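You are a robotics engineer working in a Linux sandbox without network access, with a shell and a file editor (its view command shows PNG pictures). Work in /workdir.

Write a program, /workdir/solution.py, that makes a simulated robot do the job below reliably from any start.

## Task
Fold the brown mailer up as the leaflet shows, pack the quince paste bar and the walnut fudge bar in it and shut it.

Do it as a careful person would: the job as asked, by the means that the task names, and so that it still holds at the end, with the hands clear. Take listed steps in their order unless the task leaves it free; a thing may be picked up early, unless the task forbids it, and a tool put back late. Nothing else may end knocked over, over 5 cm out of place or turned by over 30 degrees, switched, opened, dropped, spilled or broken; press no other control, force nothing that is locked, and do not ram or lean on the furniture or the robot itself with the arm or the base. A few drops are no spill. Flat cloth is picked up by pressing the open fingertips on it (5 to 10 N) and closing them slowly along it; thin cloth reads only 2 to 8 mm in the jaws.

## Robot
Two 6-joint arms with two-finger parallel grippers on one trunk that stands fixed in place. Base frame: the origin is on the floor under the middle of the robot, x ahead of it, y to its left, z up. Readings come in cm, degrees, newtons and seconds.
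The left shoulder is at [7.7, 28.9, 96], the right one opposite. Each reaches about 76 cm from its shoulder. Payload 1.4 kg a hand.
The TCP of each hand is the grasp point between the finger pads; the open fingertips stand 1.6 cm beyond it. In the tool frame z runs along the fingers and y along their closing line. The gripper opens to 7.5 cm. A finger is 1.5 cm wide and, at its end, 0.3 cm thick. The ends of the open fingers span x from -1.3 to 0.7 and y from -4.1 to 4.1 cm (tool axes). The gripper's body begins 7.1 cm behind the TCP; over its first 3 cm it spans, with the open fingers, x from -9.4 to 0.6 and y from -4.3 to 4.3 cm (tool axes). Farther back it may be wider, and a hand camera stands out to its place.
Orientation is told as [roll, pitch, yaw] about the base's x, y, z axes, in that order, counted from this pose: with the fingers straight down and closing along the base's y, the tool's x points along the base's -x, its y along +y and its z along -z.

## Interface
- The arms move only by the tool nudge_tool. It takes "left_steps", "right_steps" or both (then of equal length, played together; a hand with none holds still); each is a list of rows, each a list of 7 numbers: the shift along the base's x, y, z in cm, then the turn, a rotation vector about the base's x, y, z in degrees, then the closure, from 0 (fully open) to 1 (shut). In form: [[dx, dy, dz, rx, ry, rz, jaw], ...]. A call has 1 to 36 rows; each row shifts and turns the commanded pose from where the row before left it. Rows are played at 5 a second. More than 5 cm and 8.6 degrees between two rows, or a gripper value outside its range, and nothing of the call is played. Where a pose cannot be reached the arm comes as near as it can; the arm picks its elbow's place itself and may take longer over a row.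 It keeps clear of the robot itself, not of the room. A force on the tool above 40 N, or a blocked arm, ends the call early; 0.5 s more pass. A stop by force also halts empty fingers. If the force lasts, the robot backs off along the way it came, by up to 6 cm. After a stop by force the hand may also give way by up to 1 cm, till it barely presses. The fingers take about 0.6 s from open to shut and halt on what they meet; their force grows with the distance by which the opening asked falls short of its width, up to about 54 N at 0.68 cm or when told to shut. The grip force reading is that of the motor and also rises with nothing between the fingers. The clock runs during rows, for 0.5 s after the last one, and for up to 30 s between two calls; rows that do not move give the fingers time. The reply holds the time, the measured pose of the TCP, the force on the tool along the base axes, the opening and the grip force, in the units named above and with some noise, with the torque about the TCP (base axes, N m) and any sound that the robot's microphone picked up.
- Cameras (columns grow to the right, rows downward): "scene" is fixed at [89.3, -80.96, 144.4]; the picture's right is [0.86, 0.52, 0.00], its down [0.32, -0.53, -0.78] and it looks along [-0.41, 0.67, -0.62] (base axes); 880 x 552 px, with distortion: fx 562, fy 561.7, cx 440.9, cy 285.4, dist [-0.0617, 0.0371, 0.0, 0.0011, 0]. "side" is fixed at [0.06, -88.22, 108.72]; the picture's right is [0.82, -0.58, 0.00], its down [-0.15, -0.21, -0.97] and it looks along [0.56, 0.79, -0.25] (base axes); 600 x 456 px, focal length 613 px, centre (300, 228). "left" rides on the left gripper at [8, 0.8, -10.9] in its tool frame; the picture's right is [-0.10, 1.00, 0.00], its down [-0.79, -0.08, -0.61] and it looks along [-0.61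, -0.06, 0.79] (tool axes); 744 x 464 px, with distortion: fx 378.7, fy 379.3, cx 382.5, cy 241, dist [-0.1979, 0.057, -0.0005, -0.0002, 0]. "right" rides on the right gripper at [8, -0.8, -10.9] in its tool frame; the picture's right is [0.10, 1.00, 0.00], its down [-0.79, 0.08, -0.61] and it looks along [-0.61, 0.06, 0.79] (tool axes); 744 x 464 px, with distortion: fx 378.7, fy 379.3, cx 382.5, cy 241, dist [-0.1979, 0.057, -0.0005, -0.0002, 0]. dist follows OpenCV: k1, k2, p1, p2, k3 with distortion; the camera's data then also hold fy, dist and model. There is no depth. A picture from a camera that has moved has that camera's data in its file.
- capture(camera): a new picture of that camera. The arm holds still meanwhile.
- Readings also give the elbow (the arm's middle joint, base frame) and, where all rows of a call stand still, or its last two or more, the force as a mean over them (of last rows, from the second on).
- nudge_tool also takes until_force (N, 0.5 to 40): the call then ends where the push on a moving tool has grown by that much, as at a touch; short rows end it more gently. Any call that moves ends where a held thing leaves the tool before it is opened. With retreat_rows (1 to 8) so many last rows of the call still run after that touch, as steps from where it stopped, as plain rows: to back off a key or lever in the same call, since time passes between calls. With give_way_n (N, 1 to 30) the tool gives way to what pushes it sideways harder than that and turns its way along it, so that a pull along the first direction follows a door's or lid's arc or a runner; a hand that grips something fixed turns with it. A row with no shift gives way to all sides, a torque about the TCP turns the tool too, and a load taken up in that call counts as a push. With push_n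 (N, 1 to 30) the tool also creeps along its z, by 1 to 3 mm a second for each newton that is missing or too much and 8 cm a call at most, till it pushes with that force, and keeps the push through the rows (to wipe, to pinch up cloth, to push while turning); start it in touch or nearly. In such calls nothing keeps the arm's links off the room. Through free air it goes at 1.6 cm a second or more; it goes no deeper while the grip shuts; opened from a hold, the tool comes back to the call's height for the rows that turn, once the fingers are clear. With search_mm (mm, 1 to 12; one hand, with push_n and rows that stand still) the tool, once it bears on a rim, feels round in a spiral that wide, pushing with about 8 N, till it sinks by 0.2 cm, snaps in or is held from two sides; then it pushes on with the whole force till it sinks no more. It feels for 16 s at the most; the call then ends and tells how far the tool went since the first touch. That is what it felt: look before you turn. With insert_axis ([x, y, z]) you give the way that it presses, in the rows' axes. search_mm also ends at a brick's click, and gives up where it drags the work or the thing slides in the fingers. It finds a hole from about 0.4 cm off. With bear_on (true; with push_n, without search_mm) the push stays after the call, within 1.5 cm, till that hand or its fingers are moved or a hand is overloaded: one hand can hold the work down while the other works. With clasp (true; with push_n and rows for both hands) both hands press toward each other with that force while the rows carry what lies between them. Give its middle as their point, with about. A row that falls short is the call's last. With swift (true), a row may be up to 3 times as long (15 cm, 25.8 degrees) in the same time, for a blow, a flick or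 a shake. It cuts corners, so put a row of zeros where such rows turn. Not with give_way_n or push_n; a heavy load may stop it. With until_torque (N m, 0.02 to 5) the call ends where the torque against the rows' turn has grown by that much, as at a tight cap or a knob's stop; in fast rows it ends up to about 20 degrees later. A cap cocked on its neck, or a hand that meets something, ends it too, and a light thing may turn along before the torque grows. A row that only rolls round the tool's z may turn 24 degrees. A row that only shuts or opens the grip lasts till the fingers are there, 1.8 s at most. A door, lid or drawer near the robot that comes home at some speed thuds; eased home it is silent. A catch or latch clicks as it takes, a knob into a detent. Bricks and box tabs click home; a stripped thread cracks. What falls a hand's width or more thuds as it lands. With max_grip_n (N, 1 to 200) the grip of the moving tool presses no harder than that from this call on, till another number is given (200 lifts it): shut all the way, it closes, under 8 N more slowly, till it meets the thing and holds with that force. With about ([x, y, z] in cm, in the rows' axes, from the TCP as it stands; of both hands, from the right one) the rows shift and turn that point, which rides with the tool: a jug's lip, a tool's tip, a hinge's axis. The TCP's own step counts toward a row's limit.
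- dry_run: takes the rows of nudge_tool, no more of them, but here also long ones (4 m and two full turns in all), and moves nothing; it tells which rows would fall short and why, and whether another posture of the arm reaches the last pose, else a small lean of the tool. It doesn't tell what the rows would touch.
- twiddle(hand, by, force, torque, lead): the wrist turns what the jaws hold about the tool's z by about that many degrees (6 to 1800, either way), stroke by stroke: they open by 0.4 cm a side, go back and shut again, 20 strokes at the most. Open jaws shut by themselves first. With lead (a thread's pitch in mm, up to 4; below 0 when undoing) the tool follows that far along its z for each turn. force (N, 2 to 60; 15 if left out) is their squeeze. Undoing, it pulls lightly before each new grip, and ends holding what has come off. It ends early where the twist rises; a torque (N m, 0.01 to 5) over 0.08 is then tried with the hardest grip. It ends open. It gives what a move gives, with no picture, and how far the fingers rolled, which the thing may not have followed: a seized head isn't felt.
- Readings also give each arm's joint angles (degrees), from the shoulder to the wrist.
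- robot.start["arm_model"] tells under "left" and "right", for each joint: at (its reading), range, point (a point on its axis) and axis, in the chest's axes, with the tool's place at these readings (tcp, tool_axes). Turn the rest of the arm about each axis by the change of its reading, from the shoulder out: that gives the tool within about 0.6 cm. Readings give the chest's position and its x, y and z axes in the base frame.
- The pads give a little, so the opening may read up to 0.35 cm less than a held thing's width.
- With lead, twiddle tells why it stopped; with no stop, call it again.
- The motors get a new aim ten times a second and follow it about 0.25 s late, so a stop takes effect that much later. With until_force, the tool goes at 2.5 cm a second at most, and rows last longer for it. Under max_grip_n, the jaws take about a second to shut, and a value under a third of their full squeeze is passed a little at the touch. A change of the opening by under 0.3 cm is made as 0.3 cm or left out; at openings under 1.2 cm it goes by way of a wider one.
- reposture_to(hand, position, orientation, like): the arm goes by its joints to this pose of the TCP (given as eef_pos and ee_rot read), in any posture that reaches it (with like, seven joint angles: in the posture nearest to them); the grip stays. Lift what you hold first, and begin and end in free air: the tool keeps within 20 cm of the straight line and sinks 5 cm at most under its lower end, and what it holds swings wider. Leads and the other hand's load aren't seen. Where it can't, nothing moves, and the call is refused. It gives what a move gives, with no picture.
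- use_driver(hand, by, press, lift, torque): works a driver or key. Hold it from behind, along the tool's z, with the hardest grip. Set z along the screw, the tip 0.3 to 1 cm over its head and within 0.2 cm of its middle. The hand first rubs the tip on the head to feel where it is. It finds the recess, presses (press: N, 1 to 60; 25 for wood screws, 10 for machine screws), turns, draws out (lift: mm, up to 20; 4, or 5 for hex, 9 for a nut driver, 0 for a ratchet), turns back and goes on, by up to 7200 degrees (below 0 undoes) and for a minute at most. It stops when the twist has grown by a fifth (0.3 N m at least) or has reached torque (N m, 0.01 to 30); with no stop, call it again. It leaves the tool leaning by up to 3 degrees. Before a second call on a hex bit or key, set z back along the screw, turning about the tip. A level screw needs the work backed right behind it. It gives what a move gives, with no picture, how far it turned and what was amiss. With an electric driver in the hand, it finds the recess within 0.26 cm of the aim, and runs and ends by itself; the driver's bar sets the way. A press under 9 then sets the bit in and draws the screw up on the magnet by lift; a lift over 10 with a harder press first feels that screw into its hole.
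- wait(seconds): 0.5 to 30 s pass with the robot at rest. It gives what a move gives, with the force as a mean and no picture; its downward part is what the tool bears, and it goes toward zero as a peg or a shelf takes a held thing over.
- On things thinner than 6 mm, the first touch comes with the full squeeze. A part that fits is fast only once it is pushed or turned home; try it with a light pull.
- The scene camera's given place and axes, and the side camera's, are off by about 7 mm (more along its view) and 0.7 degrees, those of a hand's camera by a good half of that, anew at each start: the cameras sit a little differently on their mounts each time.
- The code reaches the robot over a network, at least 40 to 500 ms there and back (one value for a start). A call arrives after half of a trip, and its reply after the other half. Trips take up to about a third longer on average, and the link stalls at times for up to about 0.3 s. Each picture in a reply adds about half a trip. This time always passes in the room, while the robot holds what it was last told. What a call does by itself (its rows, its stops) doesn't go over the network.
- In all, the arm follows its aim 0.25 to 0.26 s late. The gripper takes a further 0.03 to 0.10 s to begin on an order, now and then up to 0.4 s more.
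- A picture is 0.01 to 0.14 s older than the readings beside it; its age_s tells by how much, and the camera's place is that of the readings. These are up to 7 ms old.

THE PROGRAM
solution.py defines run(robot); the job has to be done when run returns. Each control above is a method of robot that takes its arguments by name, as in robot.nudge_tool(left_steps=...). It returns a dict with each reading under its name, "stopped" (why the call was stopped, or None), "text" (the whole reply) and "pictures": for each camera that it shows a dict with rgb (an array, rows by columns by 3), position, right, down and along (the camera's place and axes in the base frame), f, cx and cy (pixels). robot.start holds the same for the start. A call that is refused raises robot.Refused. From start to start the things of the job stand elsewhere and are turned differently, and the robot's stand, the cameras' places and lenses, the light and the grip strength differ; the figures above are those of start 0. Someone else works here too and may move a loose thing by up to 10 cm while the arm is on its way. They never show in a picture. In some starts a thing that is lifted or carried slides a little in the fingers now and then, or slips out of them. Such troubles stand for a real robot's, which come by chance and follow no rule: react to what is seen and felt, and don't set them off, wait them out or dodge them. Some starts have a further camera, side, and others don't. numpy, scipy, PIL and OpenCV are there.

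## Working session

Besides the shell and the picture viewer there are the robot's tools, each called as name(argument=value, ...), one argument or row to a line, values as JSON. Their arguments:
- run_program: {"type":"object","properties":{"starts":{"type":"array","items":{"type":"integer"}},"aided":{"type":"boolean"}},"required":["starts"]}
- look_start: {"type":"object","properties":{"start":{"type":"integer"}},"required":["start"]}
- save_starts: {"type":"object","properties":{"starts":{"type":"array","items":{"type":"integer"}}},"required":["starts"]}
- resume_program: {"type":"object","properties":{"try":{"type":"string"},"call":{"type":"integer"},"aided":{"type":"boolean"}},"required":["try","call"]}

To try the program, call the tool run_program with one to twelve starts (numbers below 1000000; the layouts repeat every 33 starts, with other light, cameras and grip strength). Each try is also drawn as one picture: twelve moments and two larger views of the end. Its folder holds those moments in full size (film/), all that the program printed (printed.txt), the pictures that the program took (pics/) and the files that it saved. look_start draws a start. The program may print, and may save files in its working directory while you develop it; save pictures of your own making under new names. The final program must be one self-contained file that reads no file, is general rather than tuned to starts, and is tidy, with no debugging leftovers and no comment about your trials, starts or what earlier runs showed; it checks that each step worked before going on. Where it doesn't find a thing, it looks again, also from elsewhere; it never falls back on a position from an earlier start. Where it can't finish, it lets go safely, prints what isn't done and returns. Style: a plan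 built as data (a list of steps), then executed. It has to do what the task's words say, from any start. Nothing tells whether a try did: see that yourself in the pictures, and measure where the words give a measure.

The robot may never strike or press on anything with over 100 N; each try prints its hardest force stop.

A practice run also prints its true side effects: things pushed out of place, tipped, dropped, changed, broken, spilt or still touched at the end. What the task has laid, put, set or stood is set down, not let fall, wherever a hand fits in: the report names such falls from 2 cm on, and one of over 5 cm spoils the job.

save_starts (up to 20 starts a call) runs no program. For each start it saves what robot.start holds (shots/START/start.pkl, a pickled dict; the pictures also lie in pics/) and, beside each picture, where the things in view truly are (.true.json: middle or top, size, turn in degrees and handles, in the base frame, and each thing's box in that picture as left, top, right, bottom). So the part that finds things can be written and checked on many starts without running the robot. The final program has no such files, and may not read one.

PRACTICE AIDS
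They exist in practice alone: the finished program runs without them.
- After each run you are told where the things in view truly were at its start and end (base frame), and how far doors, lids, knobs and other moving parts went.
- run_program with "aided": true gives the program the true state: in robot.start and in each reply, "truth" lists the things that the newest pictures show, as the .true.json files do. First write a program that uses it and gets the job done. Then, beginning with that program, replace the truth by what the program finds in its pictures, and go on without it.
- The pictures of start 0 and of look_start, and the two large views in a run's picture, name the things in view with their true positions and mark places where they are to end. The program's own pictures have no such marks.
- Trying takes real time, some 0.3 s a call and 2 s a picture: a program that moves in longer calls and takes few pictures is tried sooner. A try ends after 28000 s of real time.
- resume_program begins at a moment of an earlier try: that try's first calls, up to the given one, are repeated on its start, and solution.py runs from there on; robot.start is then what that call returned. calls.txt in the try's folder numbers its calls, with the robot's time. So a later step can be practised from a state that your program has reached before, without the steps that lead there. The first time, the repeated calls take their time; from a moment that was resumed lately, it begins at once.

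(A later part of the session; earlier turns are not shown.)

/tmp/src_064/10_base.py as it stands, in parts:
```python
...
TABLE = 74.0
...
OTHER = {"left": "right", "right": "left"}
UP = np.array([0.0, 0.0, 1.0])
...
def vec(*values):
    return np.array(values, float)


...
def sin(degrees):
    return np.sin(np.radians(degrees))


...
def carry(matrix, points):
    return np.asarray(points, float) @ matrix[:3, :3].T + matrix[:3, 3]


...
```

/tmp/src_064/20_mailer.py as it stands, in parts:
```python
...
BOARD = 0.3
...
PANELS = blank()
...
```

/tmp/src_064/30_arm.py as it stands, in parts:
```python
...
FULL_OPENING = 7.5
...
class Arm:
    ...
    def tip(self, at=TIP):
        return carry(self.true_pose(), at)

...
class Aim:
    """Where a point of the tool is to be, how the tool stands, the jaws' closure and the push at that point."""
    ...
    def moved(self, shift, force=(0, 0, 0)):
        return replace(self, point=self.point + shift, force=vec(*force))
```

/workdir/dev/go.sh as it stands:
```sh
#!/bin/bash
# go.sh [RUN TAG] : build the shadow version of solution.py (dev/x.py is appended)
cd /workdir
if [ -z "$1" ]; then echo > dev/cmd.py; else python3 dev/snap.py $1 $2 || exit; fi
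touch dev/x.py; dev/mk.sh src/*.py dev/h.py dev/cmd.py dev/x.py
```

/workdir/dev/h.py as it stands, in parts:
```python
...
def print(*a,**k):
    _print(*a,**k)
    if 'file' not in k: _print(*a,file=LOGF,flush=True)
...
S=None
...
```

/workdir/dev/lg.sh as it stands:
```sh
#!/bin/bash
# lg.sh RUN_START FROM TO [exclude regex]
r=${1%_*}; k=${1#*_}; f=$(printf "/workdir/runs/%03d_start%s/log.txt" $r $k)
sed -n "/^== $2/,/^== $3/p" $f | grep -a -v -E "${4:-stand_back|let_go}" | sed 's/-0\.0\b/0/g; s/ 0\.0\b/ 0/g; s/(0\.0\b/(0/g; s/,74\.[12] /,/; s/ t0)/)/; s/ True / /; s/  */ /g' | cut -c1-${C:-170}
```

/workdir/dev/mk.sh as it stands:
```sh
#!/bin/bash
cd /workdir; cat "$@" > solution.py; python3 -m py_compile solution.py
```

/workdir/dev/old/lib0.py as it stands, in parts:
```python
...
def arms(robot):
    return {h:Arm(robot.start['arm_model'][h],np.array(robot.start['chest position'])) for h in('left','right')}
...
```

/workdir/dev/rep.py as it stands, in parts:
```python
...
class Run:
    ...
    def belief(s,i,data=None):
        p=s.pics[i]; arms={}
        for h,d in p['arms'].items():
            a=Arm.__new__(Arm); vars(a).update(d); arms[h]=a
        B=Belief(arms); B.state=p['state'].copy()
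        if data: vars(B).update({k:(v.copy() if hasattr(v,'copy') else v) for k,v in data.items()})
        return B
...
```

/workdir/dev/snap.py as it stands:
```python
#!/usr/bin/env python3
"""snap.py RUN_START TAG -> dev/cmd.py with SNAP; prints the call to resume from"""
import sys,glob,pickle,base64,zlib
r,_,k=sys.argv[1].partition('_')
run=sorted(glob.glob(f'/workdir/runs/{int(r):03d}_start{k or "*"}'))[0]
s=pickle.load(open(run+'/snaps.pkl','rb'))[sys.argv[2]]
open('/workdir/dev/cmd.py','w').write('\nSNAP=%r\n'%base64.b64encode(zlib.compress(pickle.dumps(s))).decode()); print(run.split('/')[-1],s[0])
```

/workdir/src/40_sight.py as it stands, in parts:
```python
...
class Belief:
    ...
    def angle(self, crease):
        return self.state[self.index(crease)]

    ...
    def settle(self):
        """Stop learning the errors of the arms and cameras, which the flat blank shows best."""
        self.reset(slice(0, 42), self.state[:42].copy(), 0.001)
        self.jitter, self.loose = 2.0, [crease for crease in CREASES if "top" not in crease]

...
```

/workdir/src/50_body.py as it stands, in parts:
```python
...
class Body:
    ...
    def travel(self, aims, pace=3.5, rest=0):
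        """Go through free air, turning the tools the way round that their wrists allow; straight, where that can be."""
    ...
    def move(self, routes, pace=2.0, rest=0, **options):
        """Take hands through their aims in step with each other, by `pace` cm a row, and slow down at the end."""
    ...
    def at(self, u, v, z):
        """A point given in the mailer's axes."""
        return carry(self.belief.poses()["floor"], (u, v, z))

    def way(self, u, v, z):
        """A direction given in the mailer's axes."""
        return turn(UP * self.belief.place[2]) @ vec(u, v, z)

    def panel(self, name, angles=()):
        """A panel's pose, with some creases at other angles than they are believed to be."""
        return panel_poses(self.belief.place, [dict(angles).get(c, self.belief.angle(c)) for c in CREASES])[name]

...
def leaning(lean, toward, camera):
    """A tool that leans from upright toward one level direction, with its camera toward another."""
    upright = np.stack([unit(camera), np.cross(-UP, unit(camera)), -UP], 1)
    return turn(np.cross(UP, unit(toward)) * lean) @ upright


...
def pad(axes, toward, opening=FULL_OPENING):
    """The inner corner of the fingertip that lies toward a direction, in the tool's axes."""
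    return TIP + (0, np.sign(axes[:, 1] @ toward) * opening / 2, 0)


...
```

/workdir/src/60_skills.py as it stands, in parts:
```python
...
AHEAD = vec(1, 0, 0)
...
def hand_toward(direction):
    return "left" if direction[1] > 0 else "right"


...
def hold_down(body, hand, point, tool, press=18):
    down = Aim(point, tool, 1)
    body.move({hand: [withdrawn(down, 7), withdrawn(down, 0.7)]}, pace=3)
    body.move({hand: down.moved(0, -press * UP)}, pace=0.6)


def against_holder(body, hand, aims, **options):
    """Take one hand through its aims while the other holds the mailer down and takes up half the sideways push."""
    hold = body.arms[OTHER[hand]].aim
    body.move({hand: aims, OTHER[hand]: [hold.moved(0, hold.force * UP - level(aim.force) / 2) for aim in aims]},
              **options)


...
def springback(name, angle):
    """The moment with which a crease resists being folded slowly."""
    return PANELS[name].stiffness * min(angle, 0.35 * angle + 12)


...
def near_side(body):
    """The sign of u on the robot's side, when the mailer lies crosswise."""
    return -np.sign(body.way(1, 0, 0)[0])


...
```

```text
truly, at the start (base frame, cm): brown mailer middle [32.5, 0.9, 74.1], turned -91.0 degrees; quince paste bar middle [41.3, 28.5, 74.9], turned -173.0 degrees; brown mailer inside top [32.9, 0.9, 74.3], turned -91.0 degrees; walnut fudge bar middle [27.5, -36.7, 74.8], turned -40.0 degrees; brown mailer left outer wall middle [32.8, 13.3, 74.1], turned to -0.0 degrees (shut 90.0, open 0.0); brown mailer left wall top middle [32.9, 16.7, 74.1], turned to 0.0 degrees (shut 90.0, open 0.0); brown mailer left front ear middle [24.2, 12.6, 74.1], turned to -0.0 degrees (shut 90.0, open 0.0); brown mailer left inner wall middle [32.9, 20.1, 74.1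], turned to 0.0 degrees (shut 90.0, open 0.0); brown mailer left back ear middle [41.3, 12.3, 74.1], turned to 0.0 degrees (shut 90.0, open 0.0); brown mailer front wall middle [23.9, 1.1, 74.1], turned to 0.0 degrees (shut 90.0, open 0.0); brown mailer right wall top middle [32.2, -14.8, 74.1], turned to 0.0 degrees (shut 90.0, open 0.0); brown mailer back wall middle [41.3, 0.8, 74.1], turned to -0.0 degrees (shut 90.0, open 0.0); brown mailer right inner wall middle [32.1, -18.2, 74.1], turned to 0.0 degrees (shut 90.0, open 0.0); brown mailer right outer wall middle [32.3, -11.5, 74.1], turned to -0.0 degrees (shut 90.0, open 0.0); brown mailer right front ear middle [23.7, -10.4, 74.1], turned to -0.0 degrees (shut 90.0, open 0.0); brown mailer right back ear middle [40.9, -10.7, 74.1], turned to 0.0 degrees (shut 90.0, open 0.0)
truly, at the end (base frame, cm): brown mailer middle [32.5, 0.9, 74.1], turned -91.0 degrees; quince paste bar middle [42.1, 41.8, 74.9], turned 180.0 degrees; brown mailer inside top [32.9, 0.9, 74.3], turned -91.0 degrees; walnut fudge bar middle [27.5, -36.7, 74.8], turned -40.0 degrees; brown mailer left inner wall middle [32.9, 20.1, 74.1], turned to 0.0 degrees (shut 90.0, open 0.0); brown mailer right inner wall middle [32.1, -18.2, 74.1], turned to 0.0 degrees (shut 90.0, open 0.0); brown mailer right wall top middle [32.2, -14.8, 74.1], turned to 0.0 degrees (shut 90.0, open 0.0); brown mailer left wall top middle [32.9, 16.7, 74.1], turned to 0.0 degrees (shut 90.0, open 0.0); brown mailer right outer wall middle [32.3, -11.5, 74.1], turned to -0.0 degrees (shut 90.0, open 0.0); brown mailer left outer wall middle [32.8, 13.3, 74.1], turned to -0.0 degrees (shut 90.0, open 0.0); brown mailer left front ear middle [24.2, 12.6,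 74.1], turned to -0.0 degrees (shut 90.0, open 0.0); brown mailer right front ear middle [23.7, -10.4, 74.1], turned to -0.0 degrees (shut 90.0, open 0.0); brown mailer right back ear middle [40.9, -10.7, 74.1], turned to 0.0 degrees (shut 90.0, open 0.0); brown mailer left back ear middle [41.3, 12.3, 74.1], turned to 0.0 degrees (shut 90.0, open 0.0); brown mailer front wall middle [23.9, 1.1, 74.1], turned to 0.0 degrees (shut 90.0, open 0.0); brown mailer right lid wing middle [49.6, -9.9, 74.1], turned to 0.0 degrees (shut 90.0, open 0.0)
truly, parts that move: brown mailer left outer wall turns from 90 (shut) to 0 (open) degrees: -0 at the start, -0 to -0 on the way, -0 at the end; brown mailer left wall top turns from 90 (shut) to 0 (open) degrees: 0 at the start, 0 to 0 on the way, 0 at the end; brown mailer left front ear turns from 90 (shut) to 0 (open) degrees: -0 at the start, -0 to -0 on the way, -0 at the end; brown mailer left inner wall turns from 90 (shut) to 0 (open) degrees: 0 at the start, 0 to 0 on the way, 0 at the end; brown mailer left back ear turns from 90 (shut) to 0 (open) degrees: 0 at the start, 0 to 0 on the way, 0 at the end; brown mailer front wall turns from 90 (shut) to 0 (open) degrees: 0 at the start, 0 to 0 on the way, 0 at the end; brown mailer right wall top turns from 90 (shut) to 0 (open) degrees: 0 at the start, 0 to 0 on the way, 0 at the end; brown mailer back wall turns from 90 (shut) to 0 (open) degrees: -0 at the start, -0 to -0 on the way, -0 at the end
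clear the walnut fudge bar out of the way: the move was cut short (row 1 (row 1: the arm would meet the robot's body; short by 1.3 cm and 7.0 degrees))
clear the walnut fudge bar out of the way: the move was cut short (row 1 (row 1: the arm would meet the robot's body; short by 1.3 cm and 7.0 degrees))
clear the walnut fudge bar out of the way: the move was cut short (row 1 (row 1: the arm would meet the robot's body; short by 1.3 cm and 7.0 degrees))
clear the walnut fudge bar out of the way: the move was cut short (row 1 (row 1: the arm would meet the robot's body; short by 1.3 cm and 7.0 degrees))
clear the walnut fudge bar out of the way: the move was cut short (row 1 (row 1: the arm would meet the robot's body; short by 1.3 cm and 7.0 degrees))
Not done: clear the walnut fudge bar out of the way; lay the blank crosswise; raise the front wall; raise the back wall; stand both walls upright; turn the mailer to face the robot; fold the left ears in; fold the right ears in; fold and lock the right side wall; fold and lock the left side wall; pack the quince paste bar; pack the walnut fudge bar; fold the left wing; fold the right wing; fold the tuck flap; shut the lid
END 2.5 call 98 t132 cpu6 pics 36 M(32.5,0.9,74.1 y-91 t0) err(0.1 -0.1 -0.5) 
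tries 2.2 2.3 2.4 2.5

start 31: the program ran to its end; ended at 1023 s after 532 calls; force stops 0; side effects: none; picture: runs/065_start31/film.png
truly, at the start (base frame, cm): brown mailer middle [47.2, -16.6, 74.1], turned 15.0 degrees; quince paste bar middle [63.0, 20.1, 74.9], turned 48.0 degrees; brown mailer inside top [47.1, -16.3, 74.3], turned 15.0 degrees; walnut fudge bar middle [40.5, -32.8, 74.8], turned -169.0 degrees; brown mailer left wall top middle [31.9, -20.7, 74.1], turned to -0.0 degrees (shut 90.0, open 0.0); brown mailer left outer wall middle [35.2, -19.8, 74.1], turned to -0.0 degrees (shut 90.0, open 0.0); brown mailer left inner wall middle [28.7, -21.5, 74.1], turned to -0.0 degrees (shut 90.0, open 0.0); brown mailer left front ear middle [38.2, -27.9, 74.1], turned to -0.0 degrees (shut 90.0, open 0.0); brown mailer left back ear middle [33.9, -11.3, 74.1], turned to 0.0 degrees (shut 90.0, open 0.0); brown mailer front wall middle [49.4, -25.0, 74.1], turned to 0.0 degrees (shut 90.0, open 0.0); brown mailer back wall middle [44.9, -8.2, 74.1], turned to -0.0 degrees (shut 90.0, open 0.0); brown mailer left lid wing middle [32.6, -2.6, 74.1], turned to 0.0 degrees (shut 90.0, open 0.0); brown mailer lid middle [42.7, 0.0, 74.1], turned to -0.0 degrees (shut 90.0, open 0.0); brown mailer right front ear middle [60.5, -22.0, 74.1], turned to -0.0 degrees (shut 90.0, open 0.0); brown mailer right outer wall middle [59.1, -13.5, 74.1], turned to -0.0 degrees (shut 90.0, open 0.0); brown mailer right back ear middle [56.1, -5.4, 74.1], turned to 0.0 degrees (shut 90.0, open 0.0)
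truly, at the end (base frame, cm): brown mailer middle [40.4, 0.8, 74.1], turned -84.0 degrees; quince paste bar middle [40.6, 0.8, 75.2], turned -85.0 degrees; brown mailer inside top [40.8, 0.8, 74.3], turned -84.0 degrees; walnut fudge bar middle [40.3, 1.0, 77.0], turned -85.0 degrees; brown mailer left wall top middle [39.4, 9.7, 80.2], turned to 93.2 degrees (shut 90.0, open 0.0); brown mailer right wall top middle [41.4, -8.2, 80.2], turned to 92.9 degrees (shut 90.0, open 0.0); brown mailer left front ear middle [36.2, 9.4, 77.1], turned to 89.5 degrees (shut 90.0, open 0.0); brown mailer right front ear middle [38.2, -8.5, 77.1], turned to 89.5 degrees (shut 90.0, open 0.0); brown mailer left outer wall middle [39.3, 10.1, 77.2], turned to 89.6 degrees (shut 90.0, open 0.0); brown mailer left lid wing middle [39.6, 8.9, 77.8], turned to 90.7 degrees (shut 90.0, open 0.0); brown mailer left inner wall middle [39.4, 9.4, 77.2], turned to 86.1 degrees (shut 90.0, open 0.0); brown mailer right outer wall middle [41.4, -8.5, 77.2], turned to 89.6 degrees (shut 90.0, open 0.0); brown mailer right lid wing middle [41.4, -7.3, 77.8], turned to 91.5 degrees (shut 90.0, open 0.0); brown mailer right inner wall middle [41.4, -7.8, 77.2], turned to 86.4 degrees (shut 90.0, open 0.0); brown mailer left back ear middle [42.5, 10.1, 77.0], turned to 89.5 degrees (shut 90.0, open 0.0); brown mailer right back ear middle [44.5, -7.8, 77.0], turned to 89.5 degrees (shut 90.0, open 0.0)
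truly, parts that move: brown mailer left wall top turns from 90 (shut) to 0 (open) degrees: -0 at the start, -0.1 to 99.5 on the way, 93.2 at the end; brown mailer left outer wall turns from 90 (shut) to 0 (open) degrees: -0 at the start, -0.2 to 90.4 on the way, 89.6 at the end; brown mailer left inner wall turns from 90 (shut) to 0 (open) degrees: -0 at the start, -0.1 to 105.3 on the way, 86.1 at the end; brown mailer left front ear turns from 90 (shut) to 0 (open) degrees: -0 at the start, -19.5 to 152.7 on the way, 89.5 at the end; brown mailer left back ear turns from 90 (shut) to 0 (open) degrees: 0 at the start, -39 to 152.5 on the way, 89.5 at the end; brown mailer front wall turns from 90 (shut) to 0 (open) degrees: 0 at the start, 0 to 145.2 on the way, 89.3 at the end; brown mailer back wall turns from 90 (shut) to 0 (open) degrees: -0 at the start, -0 to 151.1 on the way, 90.9 at the end; brown mailer left lid wing turns from 90 (shut) to 0 (open) degrees: 0 at the start, 0 to 154.8 on the way, 90.7 at the end
The mailer is folded, packed and shut.
END 17.1 call 532 t1023 cpu28 pics 105 M(40.4,0.8,74.1 y-84 t0) err(-0.3 -0.2 0.3) tuck=84/88 Ltop=90/93 Lin=90/86 Rtop=89/93 Rin=90/86
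tries 7.2
```

```bash
cd /workdir
for k in 1 0 3 5 6 8 10 13 19 22 31; do echo "$k: $(dev/lg.sh 65_$k 4.1 6.1 | grep -a -E ' pry |^== 5.1|look#' | awk '/^== 5.1/{printf " || ";next} /look#/{printf "| ";next} {a="";if(match($0,/(fwall|tuck)=-?[0-9]+/)){a=substr($0,RSTART,RLENGTH);sub(/.*=/,"",a)}; s=""; if($0~/pry [lr]\([^)]*\)e\([^ ]* -?[3-9]\./)s="!"; if(a!=""||s!="")printf "%s%s ",a,s}' | cut -c1-330)"; done
```

```text
1: 5 10 0! 6 9 0! | 5 10 0! 5 10 0! | 5 10 0! 6 10 13 0! | | 6 11 0! 6 11 0! | 6 10 0! 6 10 0! | 6 10 0! 6 10 0! | | 6 10 0! 6 10 0! | 5 9 0! 6 10 0! | 6 10 0! 8 10 -0! | | 6 10 0! 6 10 0! | 6 9 0! 6 10 0! | 6 9 0! 6 10 0! | | 
0: 5 10 0! 4 11 0! | 5 10 0! 6 10 0! | 6 10 0! 4 11 14 0! | | 5 10 14 0 4 10 15 0! | 6 10 0! 5 10 14 1! | 7 12 15 3 7 13 17 25 31 39 18 | |  || 4 9 14 0 4 9 15 2! | 7 11 16 4 5 8 14 18 23 34 42 19 | | 
3: 4 10 14 0 5 10 0! | 4 10 0! 4 9 0! | 4 9 0! 3 10 14 0! | | 4 9 0! 5 9 13 0! | 5 9 0! 4 10 14 0! | 4 8 0! 4 10 15 0! | | 5 9 15 1 6 11 16 20 28 36 15 | |  || 3 10 12 0 4 9 14 0! | 5 8 14 0 4 9 15 0! | 4 9 14 1 5 11 16 20 25 34 14 | | 
5: 4 9 13 0 4 10 0! | 6 8 13 0 4 10 13 0! | 4 10 14 0 4 10 0! | | 5 10 14 1 5 10 13 19 27 10! | |  || 4 11 0! 4 10 0! | 5 10 0! 5 13 0! | 5 9 0! 5 11 16 1! | | 5 11 16 3 9 14 17 23 32 41 18 | | 
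6: 4 9 12 0 4 9 0! | 4 8 14 0 5 11 14 0! | 4 10 13 0 7 10 12 18 26 32 13 | |  || 8 12 0 2 7 13 16 25 36 15 | | | 
8: 3 7 13 0 4 7 12 1! | 4 9 13 2 5 10 15 18 28 35 15 | |  || 5 13 0 2 8 14 17 2! | 5 11 17 5 9 14 21 24 31 40 18 | | 
10: 3 9 14 0 4 9 13 21 29 32 12 | |  || 3 10 14 0 3 9 16 23 27 35 15 | | 
13: 5 11 14 0 6 9 0! | 5 10 13 0 4 11 0! | 5 10 15 1 6 12 16 23 28 36 15 | |  || 3 8 12 0 2 10 15 19 27 9! | | 
19: 4 8 12 0 3 9 13 0! | 4 8 13 0 3 10 13 0! | 3 9 14 1 4 10 14 21 26 35 15 | |  || 3 10 16 2 8 13 16 21 28 40 18 | | 
22: 4 10 13 0 4 10 15 0! | 6 9 14 1 6 10 15 19 26 32 13 | |  || 4 10 15 0 4 10 14 1! | 7 11 15 2 7 13 17 23 29 37 16 | | 
31: 3 8 13 0 3 8 13 2! | 7 11 15 3 6 13 17 20 30 35 15 | |  || 4 10 14 0 4 10 15 21 30 36 16 | | 
```

```bash
cd /workdir; C=150 dev/lg.sh 65_1 4.1 4.2 | head -24
```

```text
== 4.1 raise the front wall call 71 t128 M(38.2,8.1,y-177) err(0 0.3 -0.4) 
 72 raise_front_wall r(2.9 4.9 10.0) 
 73 hold_down r(2.9 1.3 1.0) 
 74 hold_down r(3.0 1.2 0.9)e(0 0.2 0.6)F(1 4 22) 
 75 pry l(2.9 -13.3 7.1) 
 76 pry l(3.1 -13.0 0.8) 
 77 pry l(3.0 -11.6 0.2)F(1 -11 2) r(3.0 1.2 0.8)e(0 0.2 0.5)F(-0 8 22) 
 78 pry l(3.0 -11.6 0.1)F(2 -13 -0) r(3.0 1.3 0.8)e(0 0.3 0.5)F(1 8 23) 
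 79 pry l(3.0 -11.6 0.7)F(0 -12 -2) r(3.0 1.3 0.8)e(0 0.3 0.5)F(1 8 23) fwall=5
 80 pry l(3.0 -11.6 1.2)F(0 -11 -3) r(3.0 1.3 0.8)e(0 0.3 0.5)F(0 8 22) fwall=10
 81 pry l(2.5 -6.0 2.8)e(-0.5 5.5 1.0) r(3.0 1.2 0.8)e(0 0.2 0.5)F(1 10 22) fwall=0
 82 pry l(2.5 -10.7 8.9) r(3.0 1.2 0.9)e(0 0.2 0.6)F(2 3 23) 
 83 pry l(3.0 -13.3 7.1) 
 84 pry l(3.0 -13.1 0.8) 
 85 pry l(3.0 -11.6 0.2)F(2 -12 2) r(3.0 1.2 0.9)e(0 0.2 0.6)F(1 8 22) 
 86 pry l(3.0 -11.7 0.2)F(2 -13 -1) r(3.0 1.2 0.9)e(0 0.2 0.6)F(0 6 23) 
 87 pry l(3.0 -11.6 0.8)F(-1 -11 -2) r(3.0 1.2 0.9)e(0 0.2 0.6)F(0 8 22) fwall=6
 88 pry l(3.0 -11.6 1.1)F(0 -12 -2) r(3.0 1.2 0.9)e(0 0.2 0.6)F(2 9 22) fwall=9
 89 pry l(2.2 -5.9 3.3)e(-0.8 5.6 1.4) r(3.0 1.2 0.9)e(0 0.2 0.6)F(2 8 23) fwall=0
 90 pry l(2.2 -10.5 9.4) r(3.0 1.2 0.9)e(0 0.2 0.6)F(1 4 23) 
 look#11 93 slr 368/397 err(-0.1 0.2 -0.5) fwall=4/0 | 
 94 pry l(2.9 -13.4 7.1) 
 95 pry l(3.0 -13.0 0.9) 
 96 pry l(3.0 -11.5 0.1)F(2 -12 2) r(3.0 1.3 0.8)e(0 0.2 0.5)F(2 9 22) 
```

```bash
cd /workdir; cat > dev/x.py <<'E'
def attempt(b,hand,u,push,lean0=15,press=2,pace=.15,step=1.5,top=14.5,ff=1.0,leanrate=1/3):
    name='front wall'; arm=b.arms[hand]; panel=PANELS[name]; out=b.way(*panel.out); edge=vec(u,-11.78,.1)
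    def aim(now):
        place=b.panel(name,{name:now}); tool=leaning(lean0-now*leanrate,out,np.cross(out,UP)*-np.sign(out[1]))
        force=UP*(1+2*springback(name,min(now,13))/panel.reach)*ff-push*panel.out
        return Aim(carry(place,edge),tool,.55,place[:3,:3]@force,pad(tool,out,.45*FULL_OPENING))
    touch=aim(0).moved(0)
    b.travel({hand:touch.moved(1.5*out+3*UP)})
    b.move({hand:touch.moved(1.2*out+.7*UP)},pace=3)
    against_holder(b,hand,[touch.moved(1.2*out,-2*UP),touch.moved(0,-2*UP-5*out),touch.moved(0,-press*UP-5*out),touch.moved(0,-press*UP-push*out)],pace=.5)
    start=(touch.point-arm.tip(touch.at))@out; seq=[]
    for now in np.arange(0,25,step):
        goal=aim(now); against_holder(b,hand,[goal],pace=pace)
        if (goal.point-arm.tip(goal.at))@out>start+.8: seq.append('SLIP'); break
        seq.append('%.1f/%.2f'%(S.angle(name),arm.tip(goal.at)[2]-TABLE-.15-6.13*sin(S.angle(name))))
        if S.angle(name)>top-step: break
    here=replace(arm.aim,point=arm.tip(touch.at))
    against_holder(b,hand,[here.moved(.5*out),here.moved(2*out+1*UP),here.moved(5.5*out+2*UP)],pace=1.5)
    print('R',push,'lean',lean0,'press',press,'pace',pace,' '.join(seq[-7:]),'rest %.1f'%S.angle(name))
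def EXP(b):
    b.belief.settle()
    back,u=b.way(0,1,0),3*near_side(b); hand,tool=hand_toward(-back),leaning(25,back,-AHEAD)
    b.travel({OTHER[hand]:Aim(b.at(u,5,10),tool,1)}); hold_down(b,OTHER[hand],b.at(u,1,BOARD),tool)
    for kw in (dict(push=5),dict(push=8),dict(push=11),dict(push=8,lean0=5),dict(push=8,lean0=5,press=10),dict(push=8,lean0=25),
               dict(push=8,pace=.05),dict(push=8,pace=.6,step=3),dict(push=8,lean0=15,press=12),dict(push=14)):
        attempt(b,hand,u,**kw)
E
dev/go.sh 65_1 4.1
```

```text
065_start1 71
```

```bash
cd /workdir && cat dev/x.py && wc -l src/*.py && cat dev/go.sh
```

```text
def attempt(b,hand,u,push,lean0=15,press=2,pace=.15,step=1.5,top=14.5,ff=1.0,leanrate=1/3):
    name='front wall'; arm=b.arms[hand]; panel=PANELS[name]; out=b.way(*panel.out); edge=vec(u,-11.78,.1)
    def aim(now):
        place=b.panel(name,{name:now}); tool=leaning(lean0-now*leanrate,out,np.cross(out,UP)*-np.sign(out[1]))
        force=UP*(1+2*springback(name,min(now,13))/panel.reach)*ff-push*panel.out
        return Aim(carry(place,edge),tool,.55,place[:3,:3]@force,pad(tool,out,.45*FULL_OPENING))
    touch=aim(0).moved(0)
    b.travel({hand:touch.moved(1.5*out+3*UP)})
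    b.move({hand:touch.moved(1.2*out+.7*UP)},pace=3)
    against_holder(b,hand,[touch.moved(1.2*out,-2*UP),touch.moved(0,-2*UP-5*out),touch.moved(0,-press*UP-5*out),touch.moved(0,-press*UP-push*out)],pace=.5)
    start=(touch.point-arm.tip(touch.at))@out; seq=[]
    for now in np.arange(0,25,step):
        goal=aim(now); against_holder(b,hand,[goal],pace=pace)
        if (goal.point-arm.tip(goal.at))@out>start+.8: seq.append('SLIP'); break
        seq.append('%.1f/%.2f'%(S.angle(name),arm.tip(goal.at)[2]-TABLE-.15-6.13*sin(S.angle(name))))
        if S.angle(name)>top-step: break
    here=replace(arm.aim,point=arm.tip(touch.at))
    against_holder(b,hand,[here.moved(.5*out),here.moved(2*out+1*UP),here.moved(5.5*out+2*UP)],pace=1.5)
    print('R',push,'lean',lean0,'press',press,'pace',pace,' '.join(seq[-7:]),'rest %.1f'%S.angle(name))
def EXP(b):
    b.belief.settle()
    back,u=b.way(0,1,0),3*near_side(b); hand,tool=hand_toward(-back),leaning(25,back,-AHEAD)
    b.travel({OTHER[hand]:Aim(b.at(u,5,10),tool,1)}); hold_down(b,OTHER[hand],b.at(u,1,BOARD),tool)
    for kw in (dict(push=5),dict(push=8),dict(push=11),dict(push=8,lean0=5),dict(push=8,lean0=5,press=10),dict(push=8,lean0=25),
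               dict(push=8,pace=.05),dict(push=8,pace=.6,step=3),dict(push=8,lean0=15,press=12),dict(push=14)):
        attempt(b,hand,u,**kw)
   93 src/10_base.py
   93 src/20_mailer.py
  149 src/30_arm.py
  351 src/40_sight.py
  206 src/50_body.py
   48 src/55_looking.py
  482 src/60_skills.py
  203 src/65_bars.py
  112 src/70_lid.py
   85 src/80_plan.py
 1822 total
#!/bin/bash
# go.sh [RUN TAG] : build the shadow version of solution.py (dev/x.py is appended)
cd /workdir
if [ -z "$1" ]; then echo > dev/cmd.py; else python3 dev/snap.py $1 $2 || exit; fi
touch dev/x.py; dev/mk.sh src/*.py dev/h.py dev/cmd.py dev/x.py
```

resume_program(
  try="065_start1",
  call=71,
  aided=true,
)

```text
start 1: the program ran to its end; ended at 359 s after 138 calls; force stops 0; side effects: sweets box is still touched; picture: runs/066_start1/film.png
truly, at the start (base frame, cm): brown mailer middle [38.7, -9.2, 74.1], turned -118.0 degrees; quince paste bar middle [45.6, 25.8, 74.9], turned -127.0 degrees; brown mailer inside top [39.0, -9.4, 74.3], turned -118.0 degrees; walnut fudge bar middle [46.0, -40.2, 74.8], turned -36.0 degrees; brown mailer right inner wall middle [29.8, -26.1, 74.1], turned to 0.0 degrees (shut 90.0, open 0.0); brown mailer right wall top middle [31.3, -23.2, 74.1], turned to 0.0 degrees (shut 90.0, open 0.0); brown mailer right back ear middle [40.9, -23.4, 74.1], turned to 0.0 degrees (shut 90.0, open 0.0); brown mailer right outer wall middle [32.9, -20.2, 74.1], turned to -0.0 degrees (shut 90.0, open 0.0); brown mailer right lid wing middle [49.1, -26.5, 74.1], turned to 0.0 degrees (shut 90.0, open 0.0); brown mailer right front ear middle [25.7, -15.4, 74.1], turned to -0.0 degrees (shut 90.0, open 0.0); brown mailer left front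 ear middle [36.5, 5.0, 74.1], turned to -0.0 degrees (shut 90.0, open 0.0); brown mailer back wall middle [46.4, -13.3, 74.1], turned to -0.0 degrees (shut 90.0, open 0.0); brown mailer front wall middle [31.0, -5.2, 74.1], turned to -0.0 degrees (shut 90.0, open 0.0); brown mailer lid middle [53.9, -17.3, 74.1], turned to 0.0 degrees (shut 90.0, open 0.0); brown mailer left outer wall middle [44.5, 1.8, 74.1], turned to -0.0 degrees (shut 90.0, open 0.0); brown mailer left wall top middle [46.1, 4.8, 74.1], turned to 0.0 degrees (shut 90.0, open 0.0)
truly, at the end (base frame, cm): brown mailer middle [38.3, 8.2, 74.1], turned -177.0 degrees; quince paste bar middle [42.2, 41.5, 74.9], turned 180.0 degrees; brown mailer inside top [38.3, 7.8, 74.3], turned -177.0 degrees; walnut fudge bar middle [42.7, -41.5, 74.8], turned 1.0 degrees; brown mailer back wall middle [38.7, -0.5, 74.1], turned to 0.0 degrees (shut 90.0, open 0.0); brown mailer front wall middle [37.8, 16.8, 74.2], turned to 0.0 degrees (shut 90.0, open 0.0); brown mailer right outer wall middle [25.9, 7.6, 74.2], turned to 0.0 degrees (shut 90.0, open 0.0); brown mailer right front ear middle [26.4, 16.2, 74.2], turned to 0.0 degrees (shut 90.0, open 0.0); brown mailer right back ear middle [27.2, -0.9, 74.2], turned to 0.0 degrees (shut 90.0, open 0.0); brown mailer right wall top middle [22.5, 7.4, 74.2], turned to -0.0 degrees (shut 90.0, open 0.0); brown mailer left outer wall middle [50.6, 8.8, 74.2], turned to 0.2 degrees (shut 90.0, open 0.0); brown mailer lid middle [39.1, -9.1, 74.1], turned to -0.0 degrees (shut 90.0, open 0.0); brown mailer left back ear middle [50.1, 0.2, 74.2], turned to 0.0 degrees (shut 90.0, open 0.0); brown mailer left front ear middle [49.3, 17.3, 74.2], turned to 0.1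 degrees (shut 90.0, open 0.0); brown mailer right inner wall middle [19.2, 7.3, 74.2], turned to -0.0 degrees (shut 90.0, open 0.0); brown mailer right lid wing middle [28.6, -9.6, 74.2], turned to 0.0 degrees (shut 90.0, open 0.0)
truly, parts that move: brown mailer right inner wall turns from 90 (shut) to 0 (open) degrees: 0 at the start, 0 to 0 on the way, -0 at the end; brown mailer right wall top turns from 90 (shut) to 0 (open) degrees: 0 at the start, 0 to 0 on the way, -0 at the end; brown mailer right back ear turns from 90 (shut) to 0 (open) degrees: 0 at the start, 0 to 0 on the way, 0 at the end; brown mailer right outer wall turns from 90 (shut) to 0 (open) degrees: -0 at the start, -0 to -0 on the way, 0 at the end; brown mailer right lid wing turns from 90 (shut) to 0 (open) degrees: 0 at the start, 0 to 0 on the way, 0 at the end; brown mailer right front ear turns from 90 (shut) to 0 (open) degrees: -0 at the start, -0 to -0 on the way, 0 at the end; brown mailer left front ear turns from 90 (shut) to 0 (open) degrees: -0 at the start, -0 to 0.1 on the way, 0.1 at the end; brown mailer back wall turns from 90 (shut) to 0 (open) degrees: -0 at the start, -0 to -0 on the way, 0 at the end
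R 5 lean 15 press 2 pace 0.15 0.6/-0.03 2.5/-0.02 4.7/-0.03 5.9/-0.02 7.2/-0.03 8.0/-0.01 SLIP rest 0.0
R 8 lean 15 press 2 pace 0.15 1.6/-0.03 4.3/-0.03 5.6/-0.03 7.2/0.01 8.5/-0.02 9.2/-0.00 SLIP rest 0.0
R 11 lean 15 press 2 pace 0.15 6.6/-0.02 7.7/-0.03 9.5/-0.03 10.1/-0.03 11.9/-0.01 12.1/-0.03 SLIP rest 0.0
R 8 lean 5 press 2 pace 0.15 5.8/-0.05 7.8/-0.03 8.8/-0.06 11.0/-0.04 11.7/-0.04 13.0/-0.06 13.2/-0.05 rest 0.0
R 8 lean 5 press 10 pace 0.15 5.3/-0.06 8.0/-0.06 8.6/-0.06 10.5/-0.09 11.9/-0.06 12.4/-0.06 13.9/-0.05 rest 0.0
R 8 lean 25 press 2 pace 0.15 0.2/0.04 3.0/0.03 5.6/0.03 7.0/0.03 7.9/0.03 9.1/0.04 SLIP rest 0.0
R 8 lean 15 press 2 pace 0.05 3.6/-0.03 5.9/-0.02 7.9/-0.01 8.8/-0.03 10.2/0.04 10.8/0.03 SLIP rest 0.0
R 8 lean 15 press 2 pace 0.6 0.4/0.02 3.1/0.03 7.5/0.02 9.8/0.01 SLIP rest 0.0
R 8 lean 15 press 12 pace 0.15 6.1/-0.02 7.7/0.00 8.6/-0.01 9.4/-0.01 12.2/-0.03 13.0/-0.00 SLIP rest 0.0
R 14 lean 15 press 2 pace 0.15 7.3/0.05 8.3/0.04 9.5/0.02 10.7/0.03 12.1/0.04 12.2/0.04 SLIP rest 0.0
END  call 209 t359 cpu2 pics 3 M(38.3,8.2,74.1 y-177 t0) err(-0.1 0.2 -0.4) 
tries
```

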